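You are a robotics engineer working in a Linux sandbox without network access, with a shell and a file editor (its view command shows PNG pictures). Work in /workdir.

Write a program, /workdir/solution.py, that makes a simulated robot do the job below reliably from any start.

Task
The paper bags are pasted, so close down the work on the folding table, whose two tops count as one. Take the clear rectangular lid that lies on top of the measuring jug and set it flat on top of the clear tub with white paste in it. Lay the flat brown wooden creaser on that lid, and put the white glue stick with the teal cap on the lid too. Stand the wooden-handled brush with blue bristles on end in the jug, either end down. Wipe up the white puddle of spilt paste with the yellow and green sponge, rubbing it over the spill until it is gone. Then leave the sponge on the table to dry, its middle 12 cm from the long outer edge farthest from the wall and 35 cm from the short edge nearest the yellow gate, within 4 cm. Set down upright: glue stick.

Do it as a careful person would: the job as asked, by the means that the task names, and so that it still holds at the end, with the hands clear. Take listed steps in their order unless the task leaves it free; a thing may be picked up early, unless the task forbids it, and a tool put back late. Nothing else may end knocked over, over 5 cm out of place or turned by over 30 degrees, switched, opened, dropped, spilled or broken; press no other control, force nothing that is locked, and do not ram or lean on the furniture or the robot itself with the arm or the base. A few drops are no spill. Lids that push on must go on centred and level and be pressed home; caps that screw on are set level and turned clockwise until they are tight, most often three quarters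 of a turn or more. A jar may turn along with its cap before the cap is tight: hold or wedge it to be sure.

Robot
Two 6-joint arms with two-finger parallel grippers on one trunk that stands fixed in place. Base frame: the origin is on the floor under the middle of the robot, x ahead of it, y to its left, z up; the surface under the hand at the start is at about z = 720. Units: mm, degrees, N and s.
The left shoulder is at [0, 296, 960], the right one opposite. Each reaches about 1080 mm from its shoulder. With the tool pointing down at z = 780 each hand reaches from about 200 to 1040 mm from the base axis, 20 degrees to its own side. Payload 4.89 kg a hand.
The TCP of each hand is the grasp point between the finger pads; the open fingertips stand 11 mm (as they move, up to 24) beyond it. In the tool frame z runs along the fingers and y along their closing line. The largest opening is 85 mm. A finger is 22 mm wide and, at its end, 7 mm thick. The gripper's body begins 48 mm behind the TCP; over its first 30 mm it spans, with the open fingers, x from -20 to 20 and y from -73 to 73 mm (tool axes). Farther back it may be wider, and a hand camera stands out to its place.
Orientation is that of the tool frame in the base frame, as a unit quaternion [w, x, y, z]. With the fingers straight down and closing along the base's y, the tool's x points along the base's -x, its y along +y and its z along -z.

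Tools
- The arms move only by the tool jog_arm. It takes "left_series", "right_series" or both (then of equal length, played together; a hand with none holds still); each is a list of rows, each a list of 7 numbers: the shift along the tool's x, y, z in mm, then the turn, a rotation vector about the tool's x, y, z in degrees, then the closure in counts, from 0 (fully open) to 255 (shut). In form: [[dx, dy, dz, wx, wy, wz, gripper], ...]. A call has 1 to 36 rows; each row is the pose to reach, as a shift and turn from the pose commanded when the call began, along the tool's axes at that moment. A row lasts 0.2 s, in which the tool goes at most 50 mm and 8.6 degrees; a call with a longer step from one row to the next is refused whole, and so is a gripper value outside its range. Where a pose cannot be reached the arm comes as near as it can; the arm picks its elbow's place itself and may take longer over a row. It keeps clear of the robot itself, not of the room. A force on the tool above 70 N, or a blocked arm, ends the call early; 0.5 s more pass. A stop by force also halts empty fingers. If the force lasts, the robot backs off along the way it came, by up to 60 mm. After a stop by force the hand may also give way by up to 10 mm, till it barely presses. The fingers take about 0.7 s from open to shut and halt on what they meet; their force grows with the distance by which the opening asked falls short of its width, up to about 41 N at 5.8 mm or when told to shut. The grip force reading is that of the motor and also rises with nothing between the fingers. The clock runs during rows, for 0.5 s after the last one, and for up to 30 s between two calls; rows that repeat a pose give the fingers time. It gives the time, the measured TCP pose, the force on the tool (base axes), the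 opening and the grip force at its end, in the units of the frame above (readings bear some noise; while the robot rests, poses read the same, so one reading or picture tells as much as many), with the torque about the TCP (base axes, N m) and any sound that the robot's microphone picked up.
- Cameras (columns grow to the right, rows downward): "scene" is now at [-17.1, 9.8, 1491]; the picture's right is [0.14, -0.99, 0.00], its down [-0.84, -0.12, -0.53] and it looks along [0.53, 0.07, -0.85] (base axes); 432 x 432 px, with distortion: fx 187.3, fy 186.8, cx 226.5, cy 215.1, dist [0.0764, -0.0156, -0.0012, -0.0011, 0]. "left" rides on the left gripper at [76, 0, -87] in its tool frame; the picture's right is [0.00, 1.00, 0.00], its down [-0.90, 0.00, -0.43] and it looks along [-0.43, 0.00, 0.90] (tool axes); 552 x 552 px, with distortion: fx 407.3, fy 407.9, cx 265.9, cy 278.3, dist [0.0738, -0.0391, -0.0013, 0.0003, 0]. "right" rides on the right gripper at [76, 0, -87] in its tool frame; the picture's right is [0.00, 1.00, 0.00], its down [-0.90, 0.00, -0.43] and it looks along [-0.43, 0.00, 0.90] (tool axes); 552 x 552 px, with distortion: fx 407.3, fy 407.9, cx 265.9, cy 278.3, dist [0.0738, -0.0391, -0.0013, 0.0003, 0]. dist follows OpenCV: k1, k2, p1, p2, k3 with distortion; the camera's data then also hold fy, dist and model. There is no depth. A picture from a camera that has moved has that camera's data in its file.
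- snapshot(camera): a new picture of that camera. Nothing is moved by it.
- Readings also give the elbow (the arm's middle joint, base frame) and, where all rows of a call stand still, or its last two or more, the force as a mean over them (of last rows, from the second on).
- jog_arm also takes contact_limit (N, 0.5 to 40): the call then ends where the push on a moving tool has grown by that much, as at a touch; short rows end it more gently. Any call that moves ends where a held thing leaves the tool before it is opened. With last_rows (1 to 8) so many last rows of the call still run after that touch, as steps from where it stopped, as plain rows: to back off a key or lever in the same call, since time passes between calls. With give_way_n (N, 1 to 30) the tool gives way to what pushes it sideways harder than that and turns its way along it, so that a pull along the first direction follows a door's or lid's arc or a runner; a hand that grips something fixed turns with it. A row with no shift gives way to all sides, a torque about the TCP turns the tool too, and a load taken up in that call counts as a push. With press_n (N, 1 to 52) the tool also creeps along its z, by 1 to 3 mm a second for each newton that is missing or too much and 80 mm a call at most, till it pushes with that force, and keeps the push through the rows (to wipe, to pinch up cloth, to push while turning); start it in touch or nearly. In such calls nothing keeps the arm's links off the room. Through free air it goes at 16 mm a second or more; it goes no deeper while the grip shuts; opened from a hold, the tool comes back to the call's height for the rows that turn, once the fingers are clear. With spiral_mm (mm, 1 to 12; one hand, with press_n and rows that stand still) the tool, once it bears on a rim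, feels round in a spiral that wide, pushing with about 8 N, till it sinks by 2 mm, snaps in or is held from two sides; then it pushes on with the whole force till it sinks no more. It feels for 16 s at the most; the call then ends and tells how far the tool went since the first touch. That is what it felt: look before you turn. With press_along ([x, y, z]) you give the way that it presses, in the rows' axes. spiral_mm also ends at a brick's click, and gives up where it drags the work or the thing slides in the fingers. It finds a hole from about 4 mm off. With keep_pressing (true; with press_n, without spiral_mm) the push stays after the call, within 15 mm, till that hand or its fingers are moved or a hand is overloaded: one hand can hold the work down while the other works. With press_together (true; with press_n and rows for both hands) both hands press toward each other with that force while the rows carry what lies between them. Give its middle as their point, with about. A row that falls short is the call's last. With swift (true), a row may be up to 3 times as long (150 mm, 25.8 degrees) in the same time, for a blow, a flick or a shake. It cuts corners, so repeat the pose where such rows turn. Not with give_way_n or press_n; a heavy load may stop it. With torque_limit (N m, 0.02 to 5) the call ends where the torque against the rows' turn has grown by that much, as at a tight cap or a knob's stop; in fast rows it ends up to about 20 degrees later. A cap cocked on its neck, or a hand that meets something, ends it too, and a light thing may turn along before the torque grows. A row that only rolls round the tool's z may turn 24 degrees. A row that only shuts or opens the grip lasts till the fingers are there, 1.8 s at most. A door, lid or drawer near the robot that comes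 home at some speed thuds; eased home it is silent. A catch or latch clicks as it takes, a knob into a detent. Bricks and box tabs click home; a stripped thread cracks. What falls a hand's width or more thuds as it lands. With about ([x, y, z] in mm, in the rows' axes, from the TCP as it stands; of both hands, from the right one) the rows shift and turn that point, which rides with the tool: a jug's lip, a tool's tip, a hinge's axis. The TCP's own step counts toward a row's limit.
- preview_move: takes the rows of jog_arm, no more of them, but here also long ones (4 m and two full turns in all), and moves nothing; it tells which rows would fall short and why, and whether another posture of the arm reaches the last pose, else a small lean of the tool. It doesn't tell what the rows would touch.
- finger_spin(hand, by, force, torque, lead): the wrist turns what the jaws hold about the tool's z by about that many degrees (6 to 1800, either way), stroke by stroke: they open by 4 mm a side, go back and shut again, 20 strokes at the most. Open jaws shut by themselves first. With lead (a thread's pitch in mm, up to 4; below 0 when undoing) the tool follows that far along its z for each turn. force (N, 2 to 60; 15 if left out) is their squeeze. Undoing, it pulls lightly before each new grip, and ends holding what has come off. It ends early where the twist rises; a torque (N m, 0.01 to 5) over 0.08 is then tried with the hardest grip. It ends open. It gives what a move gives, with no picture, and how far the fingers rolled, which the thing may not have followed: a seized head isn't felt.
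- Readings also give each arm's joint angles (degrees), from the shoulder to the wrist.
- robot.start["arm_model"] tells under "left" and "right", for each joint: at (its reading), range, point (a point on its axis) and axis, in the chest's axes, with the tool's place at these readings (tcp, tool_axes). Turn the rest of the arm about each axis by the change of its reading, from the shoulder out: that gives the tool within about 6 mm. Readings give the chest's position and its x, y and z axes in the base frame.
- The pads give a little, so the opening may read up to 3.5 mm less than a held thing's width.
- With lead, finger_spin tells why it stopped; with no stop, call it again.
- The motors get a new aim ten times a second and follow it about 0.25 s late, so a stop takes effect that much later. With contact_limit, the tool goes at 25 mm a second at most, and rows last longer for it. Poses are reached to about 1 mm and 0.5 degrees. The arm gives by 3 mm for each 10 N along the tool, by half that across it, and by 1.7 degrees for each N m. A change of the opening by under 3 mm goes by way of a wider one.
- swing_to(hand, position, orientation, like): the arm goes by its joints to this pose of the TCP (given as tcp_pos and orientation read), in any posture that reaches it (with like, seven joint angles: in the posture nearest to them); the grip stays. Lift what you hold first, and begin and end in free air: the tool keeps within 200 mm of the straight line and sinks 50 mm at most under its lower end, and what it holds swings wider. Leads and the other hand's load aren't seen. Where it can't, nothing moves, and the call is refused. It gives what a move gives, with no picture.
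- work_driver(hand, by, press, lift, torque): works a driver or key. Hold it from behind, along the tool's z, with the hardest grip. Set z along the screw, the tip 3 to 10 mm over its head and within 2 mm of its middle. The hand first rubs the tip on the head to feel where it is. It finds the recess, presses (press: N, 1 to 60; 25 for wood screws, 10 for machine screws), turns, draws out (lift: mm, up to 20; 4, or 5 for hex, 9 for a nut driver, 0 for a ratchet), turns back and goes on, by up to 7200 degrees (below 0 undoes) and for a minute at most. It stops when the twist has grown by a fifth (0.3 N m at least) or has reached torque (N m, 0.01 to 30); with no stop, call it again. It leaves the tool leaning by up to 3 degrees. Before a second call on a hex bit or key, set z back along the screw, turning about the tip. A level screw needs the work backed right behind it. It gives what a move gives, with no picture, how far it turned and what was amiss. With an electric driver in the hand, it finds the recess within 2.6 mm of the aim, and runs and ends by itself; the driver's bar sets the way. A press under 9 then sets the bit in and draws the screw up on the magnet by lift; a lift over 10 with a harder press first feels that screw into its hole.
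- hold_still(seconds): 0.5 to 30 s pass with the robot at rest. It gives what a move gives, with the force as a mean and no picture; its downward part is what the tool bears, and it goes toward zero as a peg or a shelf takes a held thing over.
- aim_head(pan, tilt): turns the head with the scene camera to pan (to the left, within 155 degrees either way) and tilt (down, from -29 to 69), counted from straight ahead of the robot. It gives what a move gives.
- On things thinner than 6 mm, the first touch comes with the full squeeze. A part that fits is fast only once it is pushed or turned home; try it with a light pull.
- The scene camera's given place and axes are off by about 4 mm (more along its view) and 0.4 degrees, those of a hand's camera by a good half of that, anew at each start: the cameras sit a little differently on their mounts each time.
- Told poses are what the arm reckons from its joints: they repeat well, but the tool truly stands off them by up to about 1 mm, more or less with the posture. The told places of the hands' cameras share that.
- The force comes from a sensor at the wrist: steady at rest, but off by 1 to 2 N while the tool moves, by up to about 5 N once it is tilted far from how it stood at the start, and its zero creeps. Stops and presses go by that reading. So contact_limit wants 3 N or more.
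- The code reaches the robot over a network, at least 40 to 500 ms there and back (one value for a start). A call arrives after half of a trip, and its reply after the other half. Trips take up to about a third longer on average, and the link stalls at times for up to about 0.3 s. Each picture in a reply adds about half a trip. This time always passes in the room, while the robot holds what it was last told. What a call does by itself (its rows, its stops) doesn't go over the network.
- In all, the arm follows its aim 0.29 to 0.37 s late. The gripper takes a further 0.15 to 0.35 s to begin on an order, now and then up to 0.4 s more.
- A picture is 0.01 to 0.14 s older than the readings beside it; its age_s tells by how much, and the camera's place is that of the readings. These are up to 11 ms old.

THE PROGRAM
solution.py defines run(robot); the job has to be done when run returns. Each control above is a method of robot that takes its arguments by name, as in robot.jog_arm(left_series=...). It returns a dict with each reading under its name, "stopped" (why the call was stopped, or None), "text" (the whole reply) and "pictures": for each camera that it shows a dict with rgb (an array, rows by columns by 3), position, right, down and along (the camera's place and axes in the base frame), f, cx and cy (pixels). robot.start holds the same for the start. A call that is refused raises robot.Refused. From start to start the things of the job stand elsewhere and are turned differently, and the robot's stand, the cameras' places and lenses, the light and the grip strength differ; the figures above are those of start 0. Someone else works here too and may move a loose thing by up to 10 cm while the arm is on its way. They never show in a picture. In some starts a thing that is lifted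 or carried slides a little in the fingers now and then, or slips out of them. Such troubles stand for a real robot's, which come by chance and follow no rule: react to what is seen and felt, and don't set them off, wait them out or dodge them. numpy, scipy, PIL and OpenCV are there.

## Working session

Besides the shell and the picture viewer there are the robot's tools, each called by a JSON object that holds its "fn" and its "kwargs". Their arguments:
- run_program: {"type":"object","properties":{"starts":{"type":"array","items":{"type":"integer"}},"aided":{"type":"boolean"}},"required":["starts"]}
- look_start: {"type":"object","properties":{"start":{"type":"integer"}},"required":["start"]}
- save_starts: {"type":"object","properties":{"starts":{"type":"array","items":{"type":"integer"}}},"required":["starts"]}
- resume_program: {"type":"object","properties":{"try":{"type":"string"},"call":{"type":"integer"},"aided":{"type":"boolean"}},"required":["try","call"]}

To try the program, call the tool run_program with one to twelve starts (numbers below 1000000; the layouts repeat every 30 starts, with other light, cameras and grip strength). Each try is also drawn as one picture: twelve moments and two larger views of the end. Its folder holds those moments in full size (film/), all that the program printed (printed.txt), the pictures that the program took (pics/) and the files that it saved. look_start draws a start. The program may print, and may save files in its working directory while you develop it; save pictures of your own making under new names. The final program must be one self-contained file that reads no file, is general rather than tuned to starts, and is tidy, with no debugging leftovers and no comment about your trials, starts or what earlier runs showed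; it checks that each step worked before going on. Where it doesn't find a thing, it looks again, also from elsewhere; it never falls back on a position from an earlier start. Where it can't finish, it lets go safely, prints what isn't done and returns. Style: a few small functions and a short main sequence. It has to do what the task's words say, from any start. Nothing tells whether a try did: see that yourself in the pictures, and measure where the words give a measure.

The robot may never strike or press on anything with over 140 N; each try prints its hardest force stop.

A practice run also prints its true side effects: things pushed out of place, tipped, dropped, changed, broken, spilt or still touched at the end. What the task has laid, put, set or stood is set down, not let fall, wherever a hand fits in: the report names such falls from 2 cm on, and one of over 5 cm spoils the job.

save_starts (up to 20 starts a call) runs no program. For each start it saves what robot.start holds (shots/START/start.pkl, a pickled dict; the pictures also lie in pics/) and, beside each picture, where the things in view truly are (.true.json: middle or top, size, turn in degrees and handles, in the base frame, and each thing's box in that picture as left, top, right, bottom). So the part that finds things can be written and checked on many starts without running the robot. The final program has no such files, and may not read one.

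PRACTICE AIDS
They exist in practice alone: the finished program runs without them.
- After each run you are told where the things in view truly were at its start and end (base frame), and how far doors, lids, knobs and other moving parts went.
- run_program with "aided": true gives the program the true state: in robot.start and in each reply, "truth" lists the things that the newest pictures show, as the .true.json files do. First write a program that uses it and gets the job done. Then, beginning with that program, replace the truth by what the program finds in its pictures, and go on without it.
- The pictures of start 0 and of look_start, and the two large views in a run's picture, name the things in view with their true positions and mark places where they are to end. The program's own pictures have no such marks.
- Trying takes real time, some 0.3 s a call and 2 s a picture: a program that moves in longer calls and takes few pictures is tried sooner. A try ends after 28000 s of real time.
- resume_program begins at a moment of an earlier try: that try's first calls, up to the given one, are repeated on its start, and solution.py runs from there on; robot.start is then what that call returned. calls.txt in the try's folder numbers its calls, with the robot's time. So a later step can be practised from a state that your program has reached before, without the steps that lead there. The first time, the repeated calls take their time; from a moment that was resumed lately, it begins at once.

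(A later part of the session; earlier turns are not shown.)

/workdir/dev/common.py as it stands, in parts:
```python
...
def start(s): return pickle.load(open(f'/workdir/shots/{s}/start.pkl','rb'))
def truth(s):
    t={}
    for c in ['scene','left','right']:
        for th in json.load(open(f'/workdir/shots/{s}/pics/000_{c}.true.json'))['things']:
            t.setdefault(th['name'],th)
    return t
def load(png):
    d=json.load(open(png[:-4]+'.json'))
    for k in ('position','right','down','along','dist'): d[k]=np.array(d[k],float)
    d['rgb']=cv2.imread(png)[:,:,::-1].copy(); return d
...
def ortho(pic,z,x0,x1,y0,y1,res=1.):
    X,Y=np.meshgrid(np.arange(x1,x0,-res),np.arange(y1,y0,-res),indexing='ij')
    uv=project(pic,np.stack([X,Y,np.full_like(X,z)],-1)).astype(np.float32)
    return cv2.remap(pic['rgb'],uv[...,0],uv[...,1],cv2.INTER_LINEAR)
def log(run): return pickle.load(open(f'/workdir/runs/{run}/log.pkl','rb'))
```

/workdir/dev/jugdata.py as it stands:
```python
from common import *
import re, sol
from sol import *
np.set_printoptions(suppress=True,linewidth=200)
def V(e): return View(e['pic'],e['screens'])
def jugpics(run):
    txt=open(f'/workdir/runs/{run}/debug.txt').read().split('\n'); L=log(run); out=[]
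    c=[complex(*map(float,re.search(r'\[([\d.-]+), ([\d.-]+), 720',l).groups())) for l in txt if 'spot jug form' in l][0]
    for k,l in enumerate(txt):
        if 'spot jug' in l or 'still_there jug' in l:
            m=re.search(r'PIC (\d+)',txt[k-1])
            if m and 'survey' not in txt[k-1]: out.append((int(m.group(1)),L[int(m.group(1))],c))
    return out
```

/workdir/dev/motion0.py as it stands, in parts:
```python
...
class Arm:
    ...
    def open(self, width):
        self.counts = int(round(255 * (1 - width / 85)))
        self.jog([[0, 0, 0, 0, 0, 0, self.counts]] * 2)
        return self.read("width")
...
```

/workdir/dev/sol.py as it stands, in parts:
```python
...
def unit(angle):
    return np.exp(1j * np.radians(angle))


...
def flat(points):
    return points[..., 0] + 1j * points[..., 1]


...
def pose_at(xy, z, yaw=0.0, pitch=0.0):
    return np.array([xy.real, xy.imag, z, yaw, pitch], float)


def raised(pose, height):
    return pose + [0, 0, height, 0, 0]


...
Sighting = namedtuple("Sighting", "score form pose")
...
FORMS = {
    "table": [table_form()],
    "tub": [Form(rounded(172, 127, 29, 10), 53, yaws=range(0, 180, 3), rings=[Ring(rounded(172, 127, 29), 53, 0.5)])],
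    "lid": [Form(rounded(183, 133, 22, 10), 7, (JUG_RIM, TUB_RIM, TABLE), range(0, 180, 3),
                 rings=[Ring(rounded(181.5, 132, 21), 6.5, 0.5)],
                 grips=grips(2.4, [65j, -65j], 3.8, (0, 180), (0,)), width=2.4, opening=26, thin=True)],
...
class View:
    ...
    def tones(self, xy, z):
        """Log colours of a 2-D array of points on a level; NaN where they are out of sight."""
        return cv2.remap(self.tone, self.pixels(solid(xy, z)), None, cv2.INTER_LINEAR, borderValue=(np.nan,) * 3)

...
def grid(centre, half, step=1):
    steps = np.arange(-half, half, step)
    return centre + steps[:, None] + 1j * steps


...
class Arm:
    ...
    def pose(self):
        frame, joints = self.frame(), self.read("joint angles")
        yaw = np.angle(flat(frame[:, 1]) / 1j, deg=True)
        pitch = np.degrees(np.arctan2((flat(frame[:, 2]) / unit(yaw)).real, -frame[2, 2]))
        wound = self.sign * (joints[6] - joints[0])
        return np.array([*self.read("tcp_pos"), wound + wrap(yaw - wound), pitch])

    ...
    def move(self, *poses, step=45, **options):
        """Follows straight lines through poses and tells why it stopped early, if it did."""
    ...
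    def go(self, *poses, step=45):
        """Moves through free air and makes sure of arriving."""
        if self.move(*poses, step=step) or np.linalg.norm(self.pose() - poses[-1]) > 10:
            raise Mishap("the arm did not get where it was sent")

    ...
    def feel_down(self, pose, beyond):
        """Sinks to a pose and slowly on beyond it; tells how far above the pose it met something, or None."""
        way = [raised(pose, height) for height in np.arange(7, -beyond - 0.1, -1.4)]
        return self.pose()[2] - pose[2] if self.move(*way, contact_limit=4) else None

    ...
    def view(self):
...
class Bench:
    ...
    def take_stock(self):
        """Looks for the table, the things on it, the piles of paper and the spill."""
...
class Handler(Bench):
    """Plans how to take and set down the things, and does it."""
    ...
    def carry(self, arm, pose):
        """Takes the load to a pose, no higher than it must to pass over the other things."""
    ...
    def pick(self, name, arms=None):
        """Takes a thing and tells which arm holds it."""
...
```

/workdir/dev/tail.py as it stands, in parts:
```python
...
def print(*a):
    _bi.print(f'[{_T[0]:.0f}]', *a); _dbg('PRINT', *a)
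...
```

View /workdir/dev/a.png

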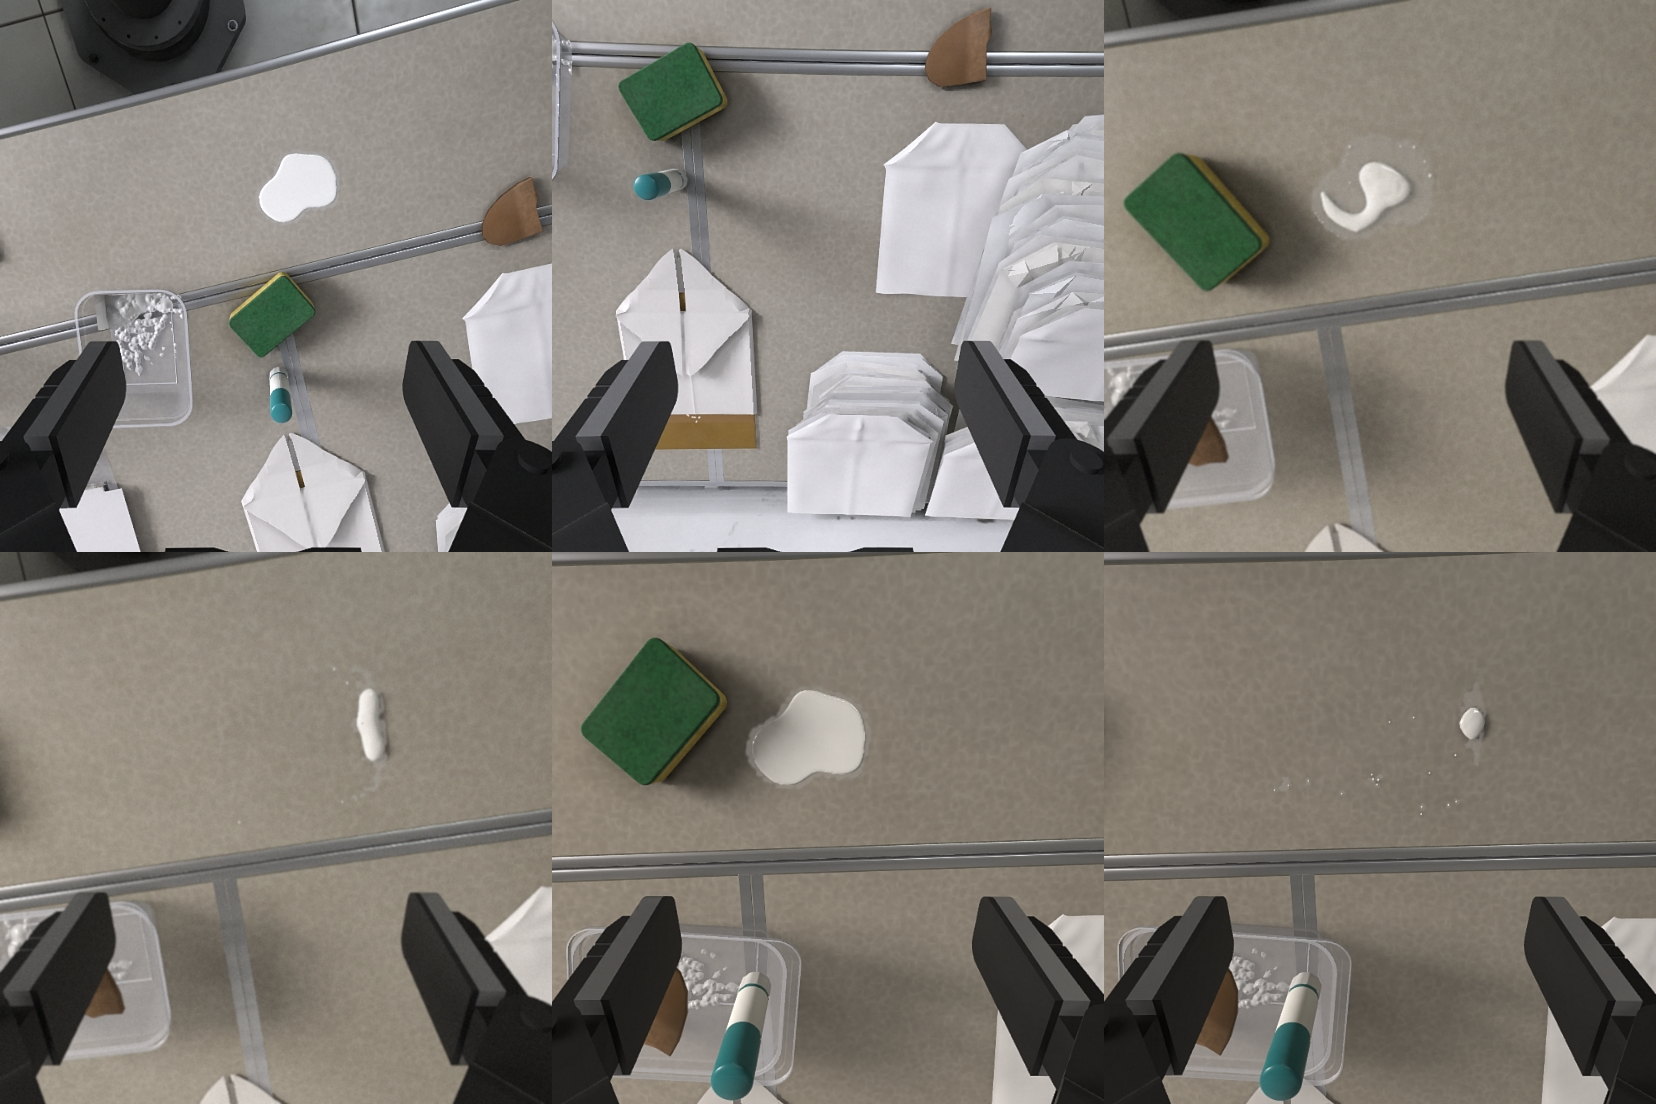

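```bash
cd /workdir/dev; python - <<'E'
from jugdata import *
ims=[]
for s in (0,1,2,3,4,6):
    L=[e for e in log(f'011_start{s}') if 'measure_stain' in e['tag']]; c=flat(np.array(truth(s)['folding table']['top']))-282+56j
    ims.append(np.vstack([ortho(e['pic'],720,c.real-130,c.real+130,c.imag-160,c.imag+160)[:,:,::-1] for e in (L[0],L[-1])]))
cv2.imwrite('a.png',np.hstack(ims))
E
sed -n '/^\[9[0-9]\]/,/^\[14[0-9]\]/p' ../runs/011_start2/debug.txt | cut -c1-200 | head -50
```

```text
[91]     #41 l 14 rows  -> [766.7, 158.9, 977.9, -10.1, -13.2] F [-0.1, -0.4, -0.4] w 85.1 0.0  
[91]   PIC 14 #42 find/close_up/look
[91] spot creaser form0 score 2.39 [708.7, 166.5, 720.0, 164.0, 0.0]
[91] plan_grip creaser left cost 1946 [697.7, 157.2, 737.7, 74.0, 0.0] gaps [ 21.  22.  inf  70.  48. 138. 136.]
[96]     #43 l 19 rows  -> [698.0, 156.8, 787.8, 74.1, -0.3] F [-0.3, -0.2, -0.4] w 85.1 0.0  
[96]   PIC 15 #44 put/pick/approach
[96] still_there creaser True [(3.26, 4.7)]
[100]     #45 l 11 rows {'contact_limit': 4} -> [698.7, 156.6, 731.4, 74.1, 0.1] F [-0.2, 0.2, 0.5] w 85.1 0.2 stopped in row 10 (left hand): the force on the tool changed by as much as was asked; the
[100] feel_down 0.1
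[102]     #46 l 2 rows  -> [697.5, 156.9, 737.7, 74.2, -0.2] F [0.2, -0.6, -0.1] w 85.1 0.0  
[104]     #47 l 2 rows  -> [697.8, 156.9, 738.3, 74.2, -0.1] F [0.3, -0.1, 2.3] w 67.1 34.7  
[105]     #48 l 19 rows  -> [697.5, 156.2, 753.2, 74.2, 0.2] F [0.6, -0.6, 1.2] w 15.2 1.0 stopped in row 4 (left hand): the held thing left the tool; the commanded pose is now the measured one 
[105] PRINT Trying again: the arm did not get where it was sent
[107]     #49 l 6 rows  -> [697.6, 158.0, 765.9, 74.0, 0.1] F [-0.2, 0.1, -0.4] w 0.0 27.4  
[107] PRINT Trying again: the creaser slipped out of the fingers
[109]     #50 l 2 rows  -> [697.4, 157.2, 766.2, 74.0, -0.3] F [-0.6, -0.2, -0.3] w 85.1 0.0  
[111]     #51 l 4 rows  -> [697.2, 157.4, 816.0, 74.0, -0.3] F [0.0, -0.1, -1.0] w 85.1 0.1  
[115]     #52 l 19 rows  -> [777.3, -0.8, 983.8, -21.2, -7.1] F [-0.2, 0.5, -0.3] w 85.1 0.0  
[115]   PIC 16 #53 find/close_up/look
[115] spot tub form0 score 1.97 [748.1, 5.0, 720.0, 87.9, 0.0]
[115] spot lid form0 score 1.81 [744.8, -0.8, 773.0, 87.6, 0.0]
[115] spot creaser NONE
[118]     #54 l 7 rows  -> [761.8, 157.4, 978.9, -10.0, -12.8] F [0.1, 0.5, -0.2] w 85.1 0.0  
[118]   PIC 17 #55 find/close_up/look
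[118] spot creaser form0 score 2.64 [692.1, 172.6, 720.0, 168.0, 0.0]
[118] plan_grip creaser left cost 1893 [705.2, 170.9, 740.4, -12.0, 20.0] gaps [ 10.   8.  inf  70.  27. 136. 146.]
[122]     #56 l 12 rows  -> [705.5, 170.9, 790.4, -12.1, 20.2] F [1.0, -0.6, -0.8] w 85.1 0.1  
[122]   PIC 18 #57 put/pick/approach
[122] still_there creaser True [(3.23, 2.4)]
[126]     #58 l 11 rows {'contact_limit': 4} -> [705.0, 170.7, 734.4, -12.1, 20.0] F [0.7, -0.2, 1.2] w 85.1 0.1 stopped in row 10 (left hand): the force on the tool changed by as much as was asked; t
[126] feel_down 0.0
[127]     #59 l 2 rows  -> [705.1, 170.8, 740.3, -12.1, 20.0] F [0.5, -0.2, -0.9] w 85.1 0.0  
[129]     #60 l 2 rows  -> [704.8, 170.8, 741.4, -11.7, 20.0] F [0.5, -0.3, 1.6] w 64.5 34.7  
[133]     #61 l 14 rows  -> [759.3, 26.0, 840.3, -2.6, 19.8] F [0.3, 0.0, -0.1] w 64.5 34.0  
[133]   PIC 19 #62 put/lower/approach
[133] still_there lid True [(1.35, 3.5), (0.46, 7.7)]
[137]     #63 l 15 rows {'contact_limit': 4} -> [758.7, 27.0, 798.0, -2.6, 19.8] F [1.0, -0.5, 1.4] w 64.5 34.8 stopped in row 9 (left hand): the force on the tool changed by as much as was asked; the
[137] feel_down 1.1
[138]     #64 l 2 rows  -> [758.7, 26.9, 798.1, -2.6, 19.8] F [0.7, -0.2, -0.1] w 85.1 0.0  
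[140]     #65 l 3 rows  -> [741.4, 27.8, 844.5, -2.6, 19.8] F [0.4, -0.3, -0.6] w 85.1 0.0  
```

View /workdir/dev/a.png

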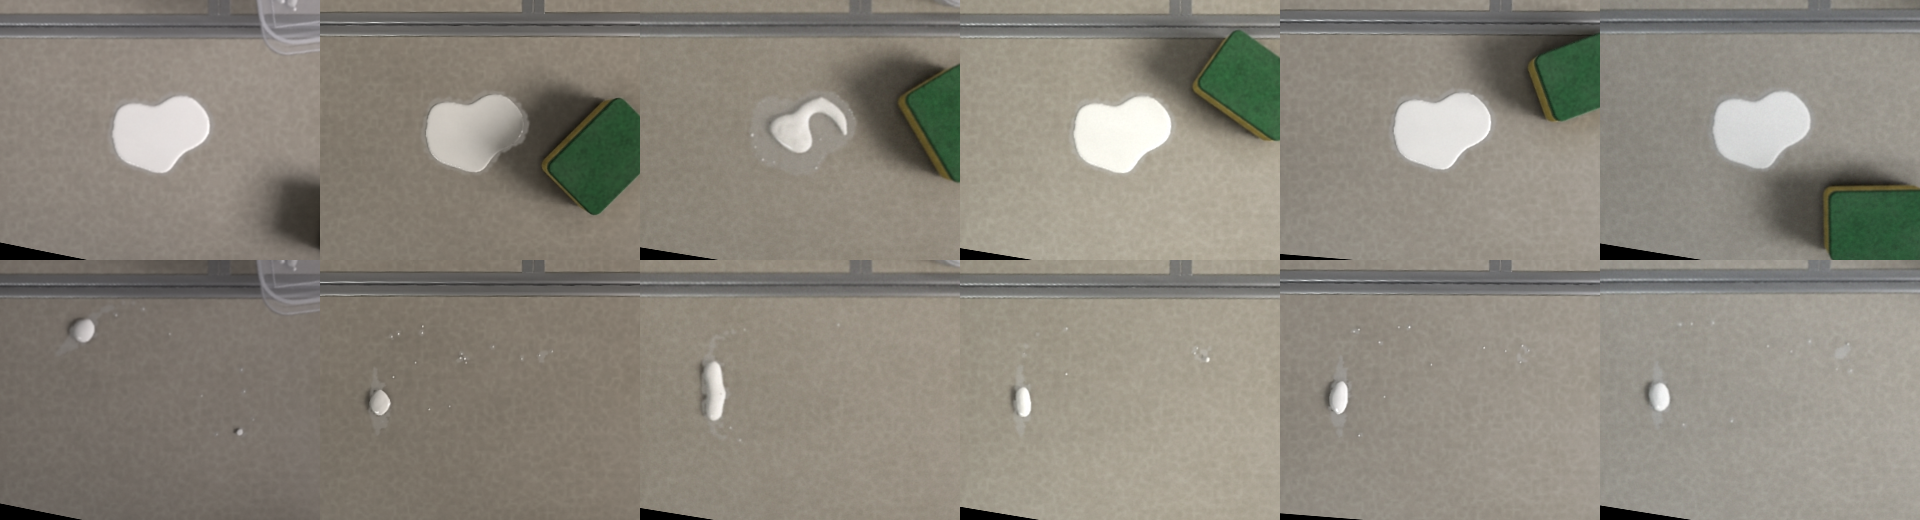

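```bash
cd /workdir/dev && python - <<'E'
from jugdata import *
rows=[]
for s in (2,1):
    ims=[]; c=flat(np.array(truth(s)['folding table']['top']))-282+56j
    for i,e in enumerate(log(f'011_start{s}')):
        v=V(e)
        if np.isnan(v.tones(grid(c,30,10),720)).mean()<.2:
            im=ortho(e['pic'],720,c.real-100,c.real+100,c.imag-100,c.imag+100)[:,:,::-1].copy(); cv2.putText(im,f"{i} {e['tag'][:5]}",(3,14),0,.45,(0,255,255),1); ims.append(im)
    ims=ims[:18]+[np.zeros_like(im)]*(18-len(ims[:18])); rows+= [np.hstack(ims[:9]),np.hstack(ims[9:])]
cv2.imwrite('a.png',np.vstack(rows))
E
grep -vE "PIC|spot|still" ../runs/011_start2/debug.txt | sed -n '/^\[14[0-9]\]/,/^\[22[0-9]\]/p' | cut -c1-130
```

```text
[140]     #65 l 3 rows  -> [741.4, 27.8, 844.5, -2.6, 19.8] F [0.4, -0.3, -0.6] w 85.1 0.0  
[142]     #66 l 10 rows  -> [772.5, -4.6, 984.6, -21.3, -6.8] F [-0.1, -0.3, 0.1] w 85.1 0.0  
[146]     #69 l 9 rows  -> [863.7, 247.3, 1011.1, -2.6, -7.0] F [-0.5, -0.7, 0.3] w 85.1 0.0  
[146] plan_grip glue stick left cost 1200 [838.2, 248.2, 802.7, -0.0, 0.0] gaps [ 87.  88.  inf 122. 119.  inf  49.]
[149]     #71 l 6 rows  -> [838.2, 248.3, 852.2, -0.2, -0.0] F [-0.9, -0.3, 0.4] w 55.2 0.1  
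[153]     #73 l 7 rows {'contact_limit': 4} -> [838.0, 247.9, 803.4, -0.2, -0.0] F [-0.1, -0.6, 0.4] w 55.2 0.1  
[153] feel_down None
[155]     #74 l 2 rows  -> [838.0, 247.9, 803.4, -0.2, 0.0] F [0.0, -0.6, 0.5] w 24.9 35.1  
[160]     #75 l 20 rows  -> [719.1, -54.8, 904.0, -31.8, 0.0] F [0.0, 0.2, -0.5] w 24.9 34.4  
[164]     #77 l 15 rows {'contact_limit': 4} -> [717.5, -54.3, 859.4, -32.3, -0.1] F [0.6, 0.0, 0.6] w 24.9 34.5 stopped in row 9 
[164] feel_down 0.2
[165]     #78 l 2 rows  -> [717.5, -54.3, 859.6, -32.3, -0.1] F [0.3, -0.2, -0.1] w 55.7 0.1  
[167]     #79 l 3 rows  -> [717.5, -54.4, 910.0, -32.3, -0.1] F [-0.4, -0.4, -0.7] w 55.7 0.1  
[168]     #80 l 6 rows  -> [772.7, -5.1, 984.1, -21.7, -6.7] F [0.3, -0.5, 0.1] w 85.1 0.1  
[173]     #82 l 17 rows  -> [419.3, 459.0, 1082.1, -0.0, -0.1] F [0.4, -0.5, 0.2] w 85.1 0.0  
[176]     #83 r 11 rows  -> [716.7, -301.1, 1053.3, -1.4, -12.9] F [0.0, 0.8, -0.7] w 85.1 0.0  
[180]     #85 r 12 rows  -> [502.1, -17.8, 978.6, 29.3, -13.0] F [0.0, 0.2, -0.2] w 85.1 0.1  
[180] plan_grip brush right cost 1046 [466.5, 47.0, 747.3, 86.0, -30.0] gaps [148. 142.  inf 168. 176.  17.  inf]
[184]     #87 r 14 rows  -> [466.5, 46.8, 796.6, 86.1, -30.1] F [0.7, 0.9, -0.6] w 44.4 0.1  
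[188]     #89 r 10 rows {'contact_limit': 4} -> [467.0, 46.8, 744.7, 86.1, -30.0] F [1.2, 0.7, -0.2] w 44.4 0.1 stopped in row 10 
[188] feel_down -0.3
[189]     #90 r 2 rows  -> [466.6, 46.6, 746.6, 86.1, -30.0] F [1.3, 0.8, -0.7] w 44.4 0.1  
[191]     #91 r 2 rows  -> [466.6, 46.6, 746.6, 86.1, -30.0] F [1.1, 1.2, -0.9] w 17.6 34.7  
[197]     #92 r 27 rows  -> [755.1, -300.1, 922.5, 0.5, -30.2] F [-0.6, 1.2, -1.4] w 17.6 35.0  
[202]     #94 r 19 rows  -> [639.5, -300.1, 1079.5, 0.4, 60.1] F [-1.0, -1.2, 0.2] w 17.6 35.1  
[210]     #95 r 18 rows {'contact_limit': 4} -> [639.7, -301.0, 915.6, 0.4, 60.1] F [-1.0, -1.4, 1.7] w 17.6 34.7 stopped in row 1
[210] feel_down 0.6
[212]     #96 r 7 rows  -> [700.8, -300.9, 913.7, 0.3, 41.8] F [-0.9, -0.1, 3.8] w 17.6 34.4  
[214]     #97 r 2 rows  -> [700.5, -300.9, 912.8, 0.3, 41.8] F [-0.6, -1.0, 1.3] w 44.9 0.1  
[215]     #98 r 3 rows  -> [666.6, -301.0, 950.7, 0.3, 41.8] F [-0.3, -1.2, 0.9] w 44.9 0.1  
[218]     #99 r 11 rows  -> [716.2, -301.7, 1052.9, -1.6, -12.7] F [0.0, 0.2, -0.4] w 84.7 0.1  
[221]     #101 r 11 rows  -> [420.6, -460.3, 1080.8, 0.3, 0.0] F [0.1, 0.2, 0.4] w 84.7 0.1  
```

View /workdir/dev/a.png

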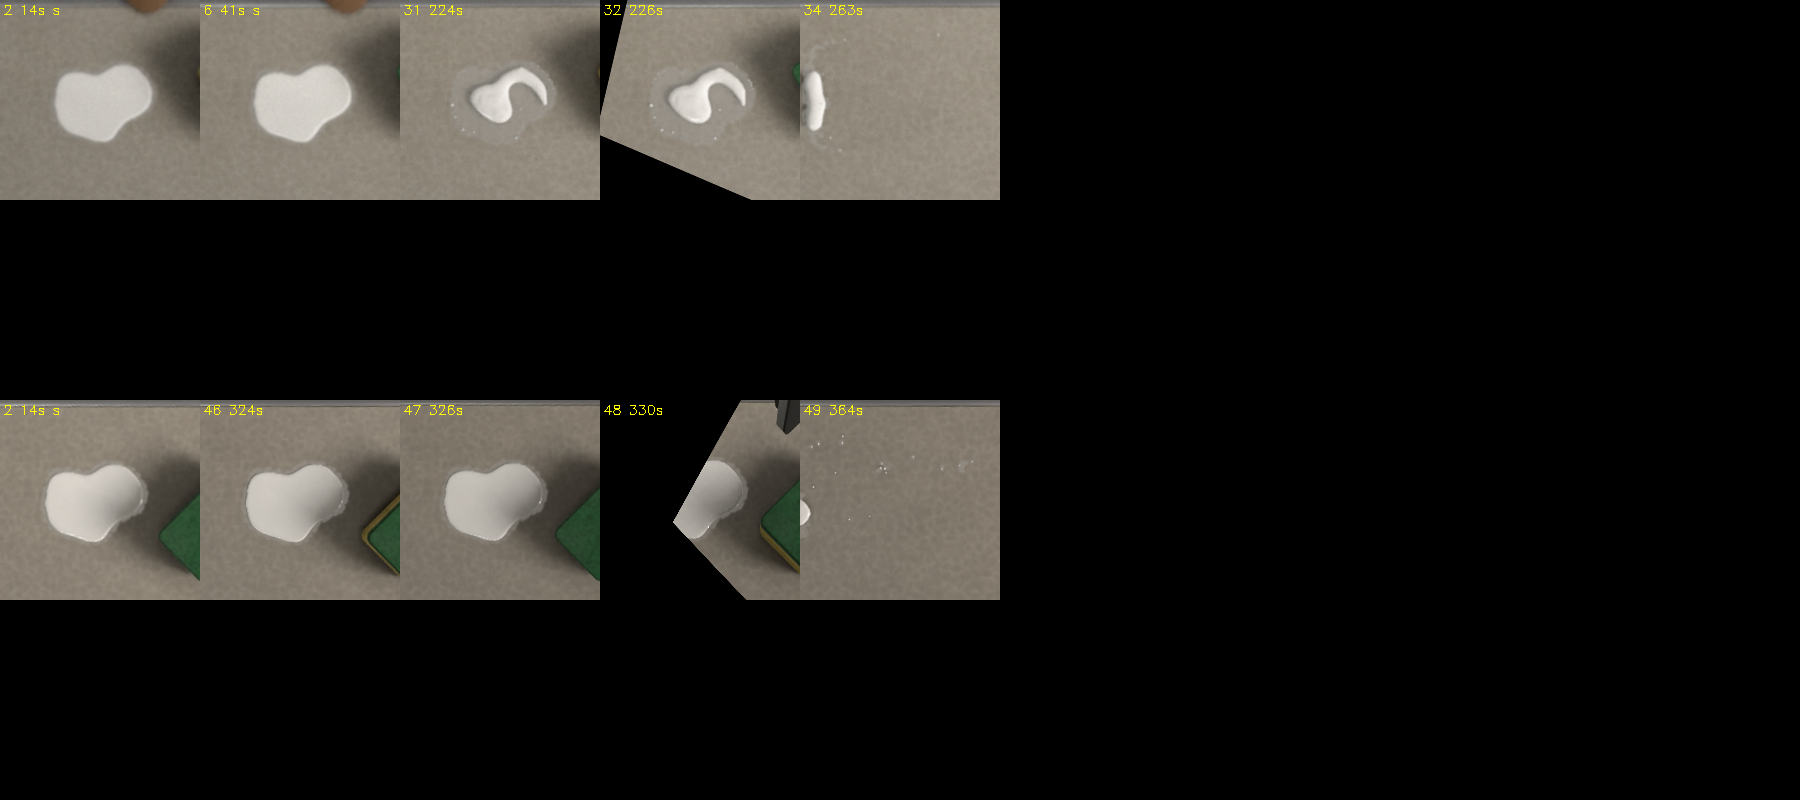

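```bash
cd /workdir && cat > dev/exp_wipe.py <<'E'

def _run(robot):
    b = Handler(robot); b.take_stock() if False else None
    T = {t['name']: t for t in robot.start['truth']}
    tb = flat(np.array(T['folding table']['top']))
    b.seen['table'] = Sighting(1, FORMS['table'][0], pose_at(tb - 302 - 450j, 720))
    t = T['paste tub']; b.seen['tub'] = Sighting(1, FORMS['tub'][0], pose_at(flat(np.array(t['centre'])), 720, t['yaw']))
    b.seen['sponge'] = Sighting(1, FORMS['sponge'][0], pose_at(flat(np.array(T['sponge']['centre'])), 720))
    c = tb - 282 + 56j
    k = {385: 0, 623: 1, 582: 2, 490: 3, 674: 4, 592: 5, 587: 6, 507: 7}[int(T['sponge']['centre'][0])]
    print('strategy', k)
    arm = b.pick('sponge', [b.arms[0]])
    z = arm.load.source[2]
    def spiral(r, turns, n=24):
        u = np.linspace(0, 1, turns * n); return r * u * unit(360 * turns * u)
    def saw(r, n): return np.array([r * (i + 1) / n * (-1) ** i for i in range(n)])
    def even(p, step):
        run = np.r_[0, np.cumsum(abs(np.diff(p)))]; return np.interp(np.arange(0, run[-1], step), run, p)
    zig = np.array([-20 - 60j, -20 + 60j, 20 + 60j, 20 - 60j, 20 + 60j, -20 + 60j, -20 - 60j])
    yaw, path, step, press = [
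        (-90, np.r_[spiral(35, 4), spiral(35, 2)[::-1]], 16, 6),
        (-90, np.r_[spiral(35, 4), spiral(35, 2)[::-1]], 7, 6),
        (-90, np.r_[0, saw(40, 12), 0], 10, 6),
        (0, zig, 5, 6),
        (0, zig, 16, 14),
        (-90, np.r_[spiral(35, 4), spiral(35, 2)[::-1]], 16, 14),
        (0, zig, 16, 2),
        (-90, np.r_[spiral(20, 5), spiral(20, 2)[::-1]], 8, 3)][k]
    for rnd in range(2):
        way = [pose_at(c + p, z, yaw) for p in even(path, step)]
        b.carry(arm, raised(way[0], 20)); arm.feel_down(way[0], 12)
        level = arm.pose()[2] - z
        arm.move(*[raised(p, level) for p in way], step=17, press_n=press)
        arm.go(raised(arm.pose(), 60), pose_at(c + 150, 1050, 0, 0)); arm.view()
E
cat dev/sol.py dev/tail.py dev/exp_wipe.py > solution.py; python -c "import solution"; python - <<'E'
import sys; sys.path.insert(0,'dev')
from common import *
for s in range(8): print(s,[t['name'] for t in json.load(open(f'/workdir/shots/{s}/pics/000_scene.true.json'))['things']], truth(s)['sponge']['centre'])
E
```

```text
0 ['tub lid', 'paste tub', 'wooden creaser', 'glue stick', 'paste brush', 'measuring jug', 'sponge', 'folding table'] [385.0, -2.0, 736.0]
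1 ['tub lid', 'paste tub', 'wooden creaser', 'glue stick', 'paste brush', 'measuring jug', 'sponge', 'folding table'] [507.0, 139.0, 736.0]
2 ['tub lid', 'paste tub', 'wooden creaser', 'glue stick', 'paste brush', 'measuring jug', 'sponge', 'folding table'] [587.0, 64.0, 736.0]
3 ['tub lid', 'paste tub', 'wooden creaser', 'glue stick', 'paste brush', 'measuring jug', 'sponge', 'folding table'] [623.0, 84.0, 736.0]
4 ['tub lid', 'paste tub', 'wooden creaser', 'glue stick', 'paste brush', 'measuring jug', 'sponge', 'folding table'] [582.0, 120.0, 736.0]
5 ['tub lid', 'paste tub', 'wooden creaser', 'glue stick', 'paste brush', 'measuring jug', 'sponge', 'folding table'] [674.0, 141.0, 736.0]
6 ['tub lid', 'paste tub', 'wooden creaser', 'glue stick', 'paste brush', 'measuring jug', 'sponge', 'folding table'] [490.0, 99.0, 736.0]
7 ['tub lid', 'paste tub', 'wooden creaser', 'glue stick', 'paste brush', 'measuring jug', 'sponge', 'folding table'] [592.0, 136.0, 736.0]
```

{"fn": "run_program", "kwargs": {"starts": [0,3,4,6,5,7,2,1], "aided": true}}

```text
start 0: the program ran to its end; ended at 60 s after 19 calls; force stops 0; side effects: sponge is still touched; picture: runs/012_start0/film.png
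truly, at the start (base frame, mm): tub lid middle [593.0, -364.0, 868.0], turned 67.0 degrees; paste tub middle [646.0, 68.0, 747.0], turned -173.0 degrees; wooden creaser middle [626.0, 226.0, 724.0], turned 30.0 degrees; glue stick middle [854.0, 260.0, 768.0], turned 28.0 degrees; paste brush middle [557.0, -116.0, 726.0], turned -148.0 degrees; measuring jug middle [599.0, -351.0, 792.0], turned 67.0 degrees; sponge middle [385.0, -2.0, 736.0]; folding table top [761.0, 150.0, 720.0], turned -90.0 degrees
truly, at the end (base frame, mm): tub lid middle [593.0, -364.0, 868.0], turned 67.0 degrees; paste tub middle [646.0, 68.0, 747.0], turned -173.0 degrees; wooden creaser middle [626.0, 226.0, 724.0], turned 30.0 degrees; glue stick middle [854.0, 260.0, 768.0], turned 28.0 degrees; paste brush middle [557.0, -116.0, 726.0], turned -148.0 degrees; measuring jug middle [599.0, -351.0, 792.0], turned 67.0 degrees; sponge middle [628.0, 207.0, 1024.0]; folding table top [761.0, 150.0, 720.0], turned -90.0 degrees; single paper bag middle [750.0, 474.0, 721.0]
[0] strategy 0

start 3: the program ran to its end; ended at 83 s after 21 calls; force stops 0; side effects: sponge is still touched; picture: runs/012_start3/film.png
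truly, at the start (base frame, mm): tub lid middle [672.0, -358.0, 868.0], turned -59.0 degrees; paste tub middle [880.0, -36.0, 747.0], turned -2.0 degrees; wooden creaser middle [563.0, 361.0, 724.0], turned 56.0 degrees; glue stick middle [717.0, 148.0, 768.0], turned -35.0 degrees; paste brush middle [516.0, -77.0, 726.0], turned 14.0 degrees; measuring jug middle [680.0, -371.0, 792.0], turned -59.0 degrees; sponge middle [623.0, 84.0, 736.0]; folding table top [861.0, 150.0, 720.0], turned -90.0 degrees
truly, at the end (base frame, mm): tub lid middle [672.0, -358.0, 868.0], turned -59.0 degrees; paste tub middle [880.0, -36.0, 747.0], turned -2.0 degrees; wooden creaser middle [563.0, 361.0, 724.0], turned 56.0 degrees; glue stick middle [717.0, 148.0, 768.0], turned -35.0 degrees; paste brush middle [516.0, -77.0, 726.0], turned 14.0 degrees; measuring jug middle [680.0, -371.0, 792.0], turned -59.0 degrees; sponge middle [734.0, 205.0, 1025.0]; folding table top [861.0, 150.0, 720.0], turned -90.0 degrees; single paper bag middle [850.0, 474.0, 721.0]
[0] strategy 1

start 4: the program ran to its end; ended at 66 s after 19 calls; force stops 0; side effects: sponge is still touched; picture: runs/012_start4/film.png
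truly, at the start (base frame, mm): tub lid middle [666.0, -245.0, 868.0], turned -101.0 degrees; paste tub middle [738.0, 96.0, 747.0], turned -106.0 degrees; wooden creaser middle [619.0, 519.0, 724.0], turned -177.0 degrees; glue stick middle [775.0, 404.0, 768.0], turned 103.0 degrees; paste brush middle [442.0, -189.0, 726.0], turned 82.0 degrees; measuring jug middle [663.0, -259.0, 792.0], turned -101.0 degrees; sponge middle [582.0, 120.0, 736.0]; folding table top [811.0, 200.0, 720.0], turned -90.0 degrees
truly, at the end (base frame, mm): tub lid middle [666.0, -245.0, 868.0], turned -101.0 degrees; paste tub middle [738.0, 96.0, 747.0], turned -106.0 degrees; wooden creaser middle [619.0, 519.0, 724.0], turned -177.0 degrees; glue stick middle [775.0, 404.0, 768.0], turned 103.0 degrees; paste brush middle [442.0, -189.0, 726.0], turned 82.0 degrees; measuring jug middle [663.0, -259.0, 792.0], turned -101.0 degrees; sponge middle [675.0, 256.0, 1027.0]; folding table top [811.0, 200.0, 720.0], turned -90.0 degrees; single paper bag middle [800.0, 524.0, 721.0]
[0] strategy 2

start 6: the program ran to its end; ended at 86 s after 23 calls; force stops 0; side effects: sponge is still touched; picture: runs/012_start6/film.png
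truly, at the start (base frame, mm): tub lid middle [673.0, -374.0, 868.0], turned 150.0 degrees; paste tub middle [706.0, -125.0, 747.0], turned 101.0 degrees; wooden creaser middle [620.0, 100.0, 724.0], turned -88.0 degrees; glue stick middle [771.0, 328.0, 768.0], turned -31.0 degrees; paste brush middle [521.0, -106.0, 726.0], turned 47.0 degrees; measuring jug middle [660.0, -367.0, 792.0], turned 150.0 degrees; sponge middle [490.0, 99.0, 736.0]; folding table top [861.0, 150.0, 720.0], turned -90.0 degrees
truly, at the end (base frame, mm): tub lid middle [673.0, -374.0, 868.0], turned 150.0 degrees; paste tub middle [706.0, -125.0, 747.0], turned 101.0 degrees; wooden creaser middle [618.0, 88.0, 724.0], turned -92.0 degrees; glue stick middle [771.0, 328.0, 768.0], turned -31.0 degrees; paste brush middle [521.0, -106.0, 726.0], turned 47.0 degrees; measuring jug middle [660.0, -367.0, 792.0], turned 150.0 degrees; sponge middle [728.0, 208.0, 1024.0]; folding table top [861.0, 150.0, 720.0], turned -90.0 degrees; single paper bag middle [850.0, 474.0, 721.0]
[0] strategy 3

start 5: the program ran to its end; ended at 51 s after 17 calls; force stops 0; side effects: sponge is still touched; picture: runs/012_start5/film.png
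truly, at the start (base frame, mm): tub lid middle [624.0, -325.0, 868.0], turned -63.0 degrees; paste tub middle [680.0, -29.0, 747.0], turned -12.0 degrees; wooden creaser middle [624.0, 459.0, 724.0], turned -118.0 degrees; glue stick middle [765.0, 129.0, 768.0], turned 78.0 degrees; paste brush middle [502.0, -282.0, 726.0], turned 86.0 degrees; measuring jug middle [631.0, -338.0, 792.0], turned -63.0 degrees; sponge middle [674.0, 141.0, 736.0]; folding table top [811.0, 150.0, 720.0], turned -90.0 degrees
truly, at the end (base frame, mm): tub lid middle [624.0, -325.0, 868.0], turned -63.0 degrees; paste tub middle [680.0, -29.0, 747.0], turned -12.0 degrees; wooden creaser middle [624.0, 459.0, 724.0], turned -118.0 degrees; glue stick middle [765.0, 129.0, 768.0], turned 78.0 degrees; paste brush middle [502.0, -282.0, 726.0], turned 86.0 degrees; measuring jug middle [631.0, -338.0, 792.0], turned -63.0 degrees; sponge middle [679.0, 206.0, 1028.0]; single paper bag middle [800.0, 474.0, 721.0]
[0] strategy 4

start 7: the program ran to its end; ended at 59 s after 19 calls; force stops 0; side effects: sponge is still touched; picture: runs/012_start7/film.png
truly, at the start (base frame, mm): tub lid middle [663.0, -87.0, 868.0], turned -79.0 degrees; paste tub middle [757.0, 134.0, 747.0], turned -64.0 degrees; wooden creaser middle [736.0, 316.0, 724.0], turned -59.0 degrees; glue stick middle [832.0, 308.0, 768.0], turned -177.0 degrees; paste brush middle [500.0, -67.0, 726.0], turned -73.0 degrees; measuring jug middle [666.0, -101.0, 792.0], turned -79.0 degrees; sponge middle [592.0, 136.0, 736.0]; folding table top [811.0, 200.0, 720.0], turned -90.0 degrees
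truly, at the end (base frame, mm): tub lid middle [663.0, -87.0, 868.0], turned -79.0 degrees; paste tub middle [757.0, 134.0, 747.0], turned -64.0 degrees; wooden creaser middle [736.0, 316.0, 724.0], turned -59.0 degrees; glue stick middle [832.0, 308.0, 768.0], turned -177.0 degrees; paste brush middle [500.0, -67.0, 726.0], turned -73.0 degrees; measuring jug middle [666.0, -101.0, 792.0], turned -79.0 degrees; sponge middle [675.0, 256.0, 1032.0]; folding table top [811.0, 200.0, 720.0], turned -90.0 degrees; single paper bag middle [800.0, 524.0, 721.0]
[0] strategy 5

start 2: the program ran to its end; ended at 49 s after 17 calls; force stops 0; side effects: sponge is still touched; picture: runs/012_start2/film.png
truly, at the start (base frame, mm): tub lid middle [660.0, -298.0, 868.0], turned 8.0 degrees; paste tub middle [750.0, 9.0, 747.0], turned 88.0 degrees; wooden creaser middle [714.0, 167.0, 724.0], turned 129.0 degrees; glue stick middle [839.0, 253.0, 768.0], turned -165.0 degrees; paste brush middle [458.0, -41.0, 726.0], turned -94.0 degrees; measuring jug middle [674.0, -296.0, 792.0], turned 8.0 degrees; sponge middle [587.0, 64.0, 736.0]; folding table top [861.0, 150.0, 720.0], turned -90.0 degrees
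truly, at the end (base frame, mm): tub lid middle [660.0, -298.0, 868.0], turned 8.0 degrees; paste tub middle [750.0, 9.0, 747.0], turned 88.0 degrees; wooden creaser middle [714.0, 167.0, 724.0], turned 129.0 degrees; glue stick middle [839.0, 253.0, 768.0], turned -165.0 degrees; paste brush middle [458.0, -41.0, 726.0], turned -94.0 degrees; measuring jug middle [674.0, -296.0, 792.0], turned 8.0 degrees; sponge middle [734.0, 206.0, 1024.0]; folding table top [861.0, 150.0, 720.0], turned -90.0 degrees; single paper bag middle [850.0, 474.0, 721.0]
[0] strategy 6

start 1: the program ran to its end; ended at 62 s after 19 calls; force stops 0; side effects: sponge is still touched; picture: runs/012_start1/film.png
truly, at the start (base frame, mm): tub lid middle [549.0, -307.0, 868.0], turned -95.0 degrees; paste tub middle [740.0, 144.0, 747.0], turned 83.0 degrees; wooden creaser middle [677.0, 383.0, 724.0], turned 93.0 degrees; glue stick middle [876.0, 407.0, 768.0], turned -14.0 degrees; paste brush middle [528.0, -64.0, 726.0], turned -142.0 degrees; measuring jug middle [548.0, -322.0, 792.0], turned -95.0 degrees; sponge middle [507.0, 139.0, 736.0]; folding table top [811.0, 200.0, 720.0], turned -90.0 degrees
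truly, at the end (base frame, mm): tub lid middle [549.0, -307.0, 868.0], turned -95.0 degrees; paste tub middle [740.0, 144.0, 747.0], turned 83.0 degrees; wooden creaser middle [677.0, 383.0, 724.0], turned 93.0 degrees; glue stick middle [876.0, 407.0, 768.0], turned -14.0 degrees; paste brush middle [528.0, -64.0, 726.0], turned -142.0 degrees; measuring jug middle [548.0, -322.0, 792.0], turned -95.0 degrees; sponge middle [681.0, 255.0, 1024.0]; folding table top [811.0, 200.0, 720.0], turned -90.0 degrees; single paper bag middle [800.0, 524.0, 721.0]
[0] strategy 7
```

```bash
cd /workdir/dev && python - <<'E'
from jugdata import *
ims=[]
for s in (0,3,4,6,5,7,2,1):
    L=log(f'012_start{s}'); c=flat(np.array(truth(s)['folding table']['top']))-282+56j
    ims.append(np.vstack([ortho(e['pic'],720,c.real-120,c.real+120,c.imag-120,c.imag+120)[:,:,::-1] for e in L[-2:]]))
cv2.imwrite('a.png',np.hstack(ims))
E
cd ..; for s in 0 7; do grep press_n runs/012_start$s/debug.txt | cut -c1-150; done
```

```text
[30]     #10 l 36 rows {'press_n': 6} -> [463.4, 222.7, 752.7, -89.8, 0.2] F [-1.3, -2.7, 5.4] w 49.7 6.0  
[32]     #11 l 7 rows {'press_n': 6} -> [475.6, 210.9, 752.9, -89.8, 0.0] F [0.3, -3.2, 5.8] w 49.7 6.2  
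[53]     #16 l 36 rows {'press_n': 6} -> [463.3, 223.2, 752.6, -90.0, 0.4] F [-1.0, -3.2, 6.6] w 49.9 6.2  
[56]     #17 l 7 rows {'press_n': 6} -> [475.7, 210.5, 753.8, -90.2, -0.3] F [0.2, -2.9, 4.9] w 49.7 5.8  
[28]     #10 l 36 rows {'press_n': 14} -> [513.3, 271.5, 740.6, -90.2, 0.3] F [-5.0, -9.0, 17.0] w 51.2 7.7  
[30]     #11 l 7 rows {'press_n': 14} -> [526.5, 261.5, 740.8, -90.2, 0.2] F [0.1, -5.7, 12.3] w 50.8 6.6  
[53]     #16 l 36 rows {'press_n': 14} -> [512.9, 271.4, 740.6, -89.7, 0.2] F [-3.2, -9.4, 16.9] w 50.8 8.2  
[55]     #17 l 7 rows {'press_n': 14} -> [526.6, 261.3, 740.7, -90.0, 0.1] F [1.6, -8.5, 14.6] w 50.5 7.0  
```

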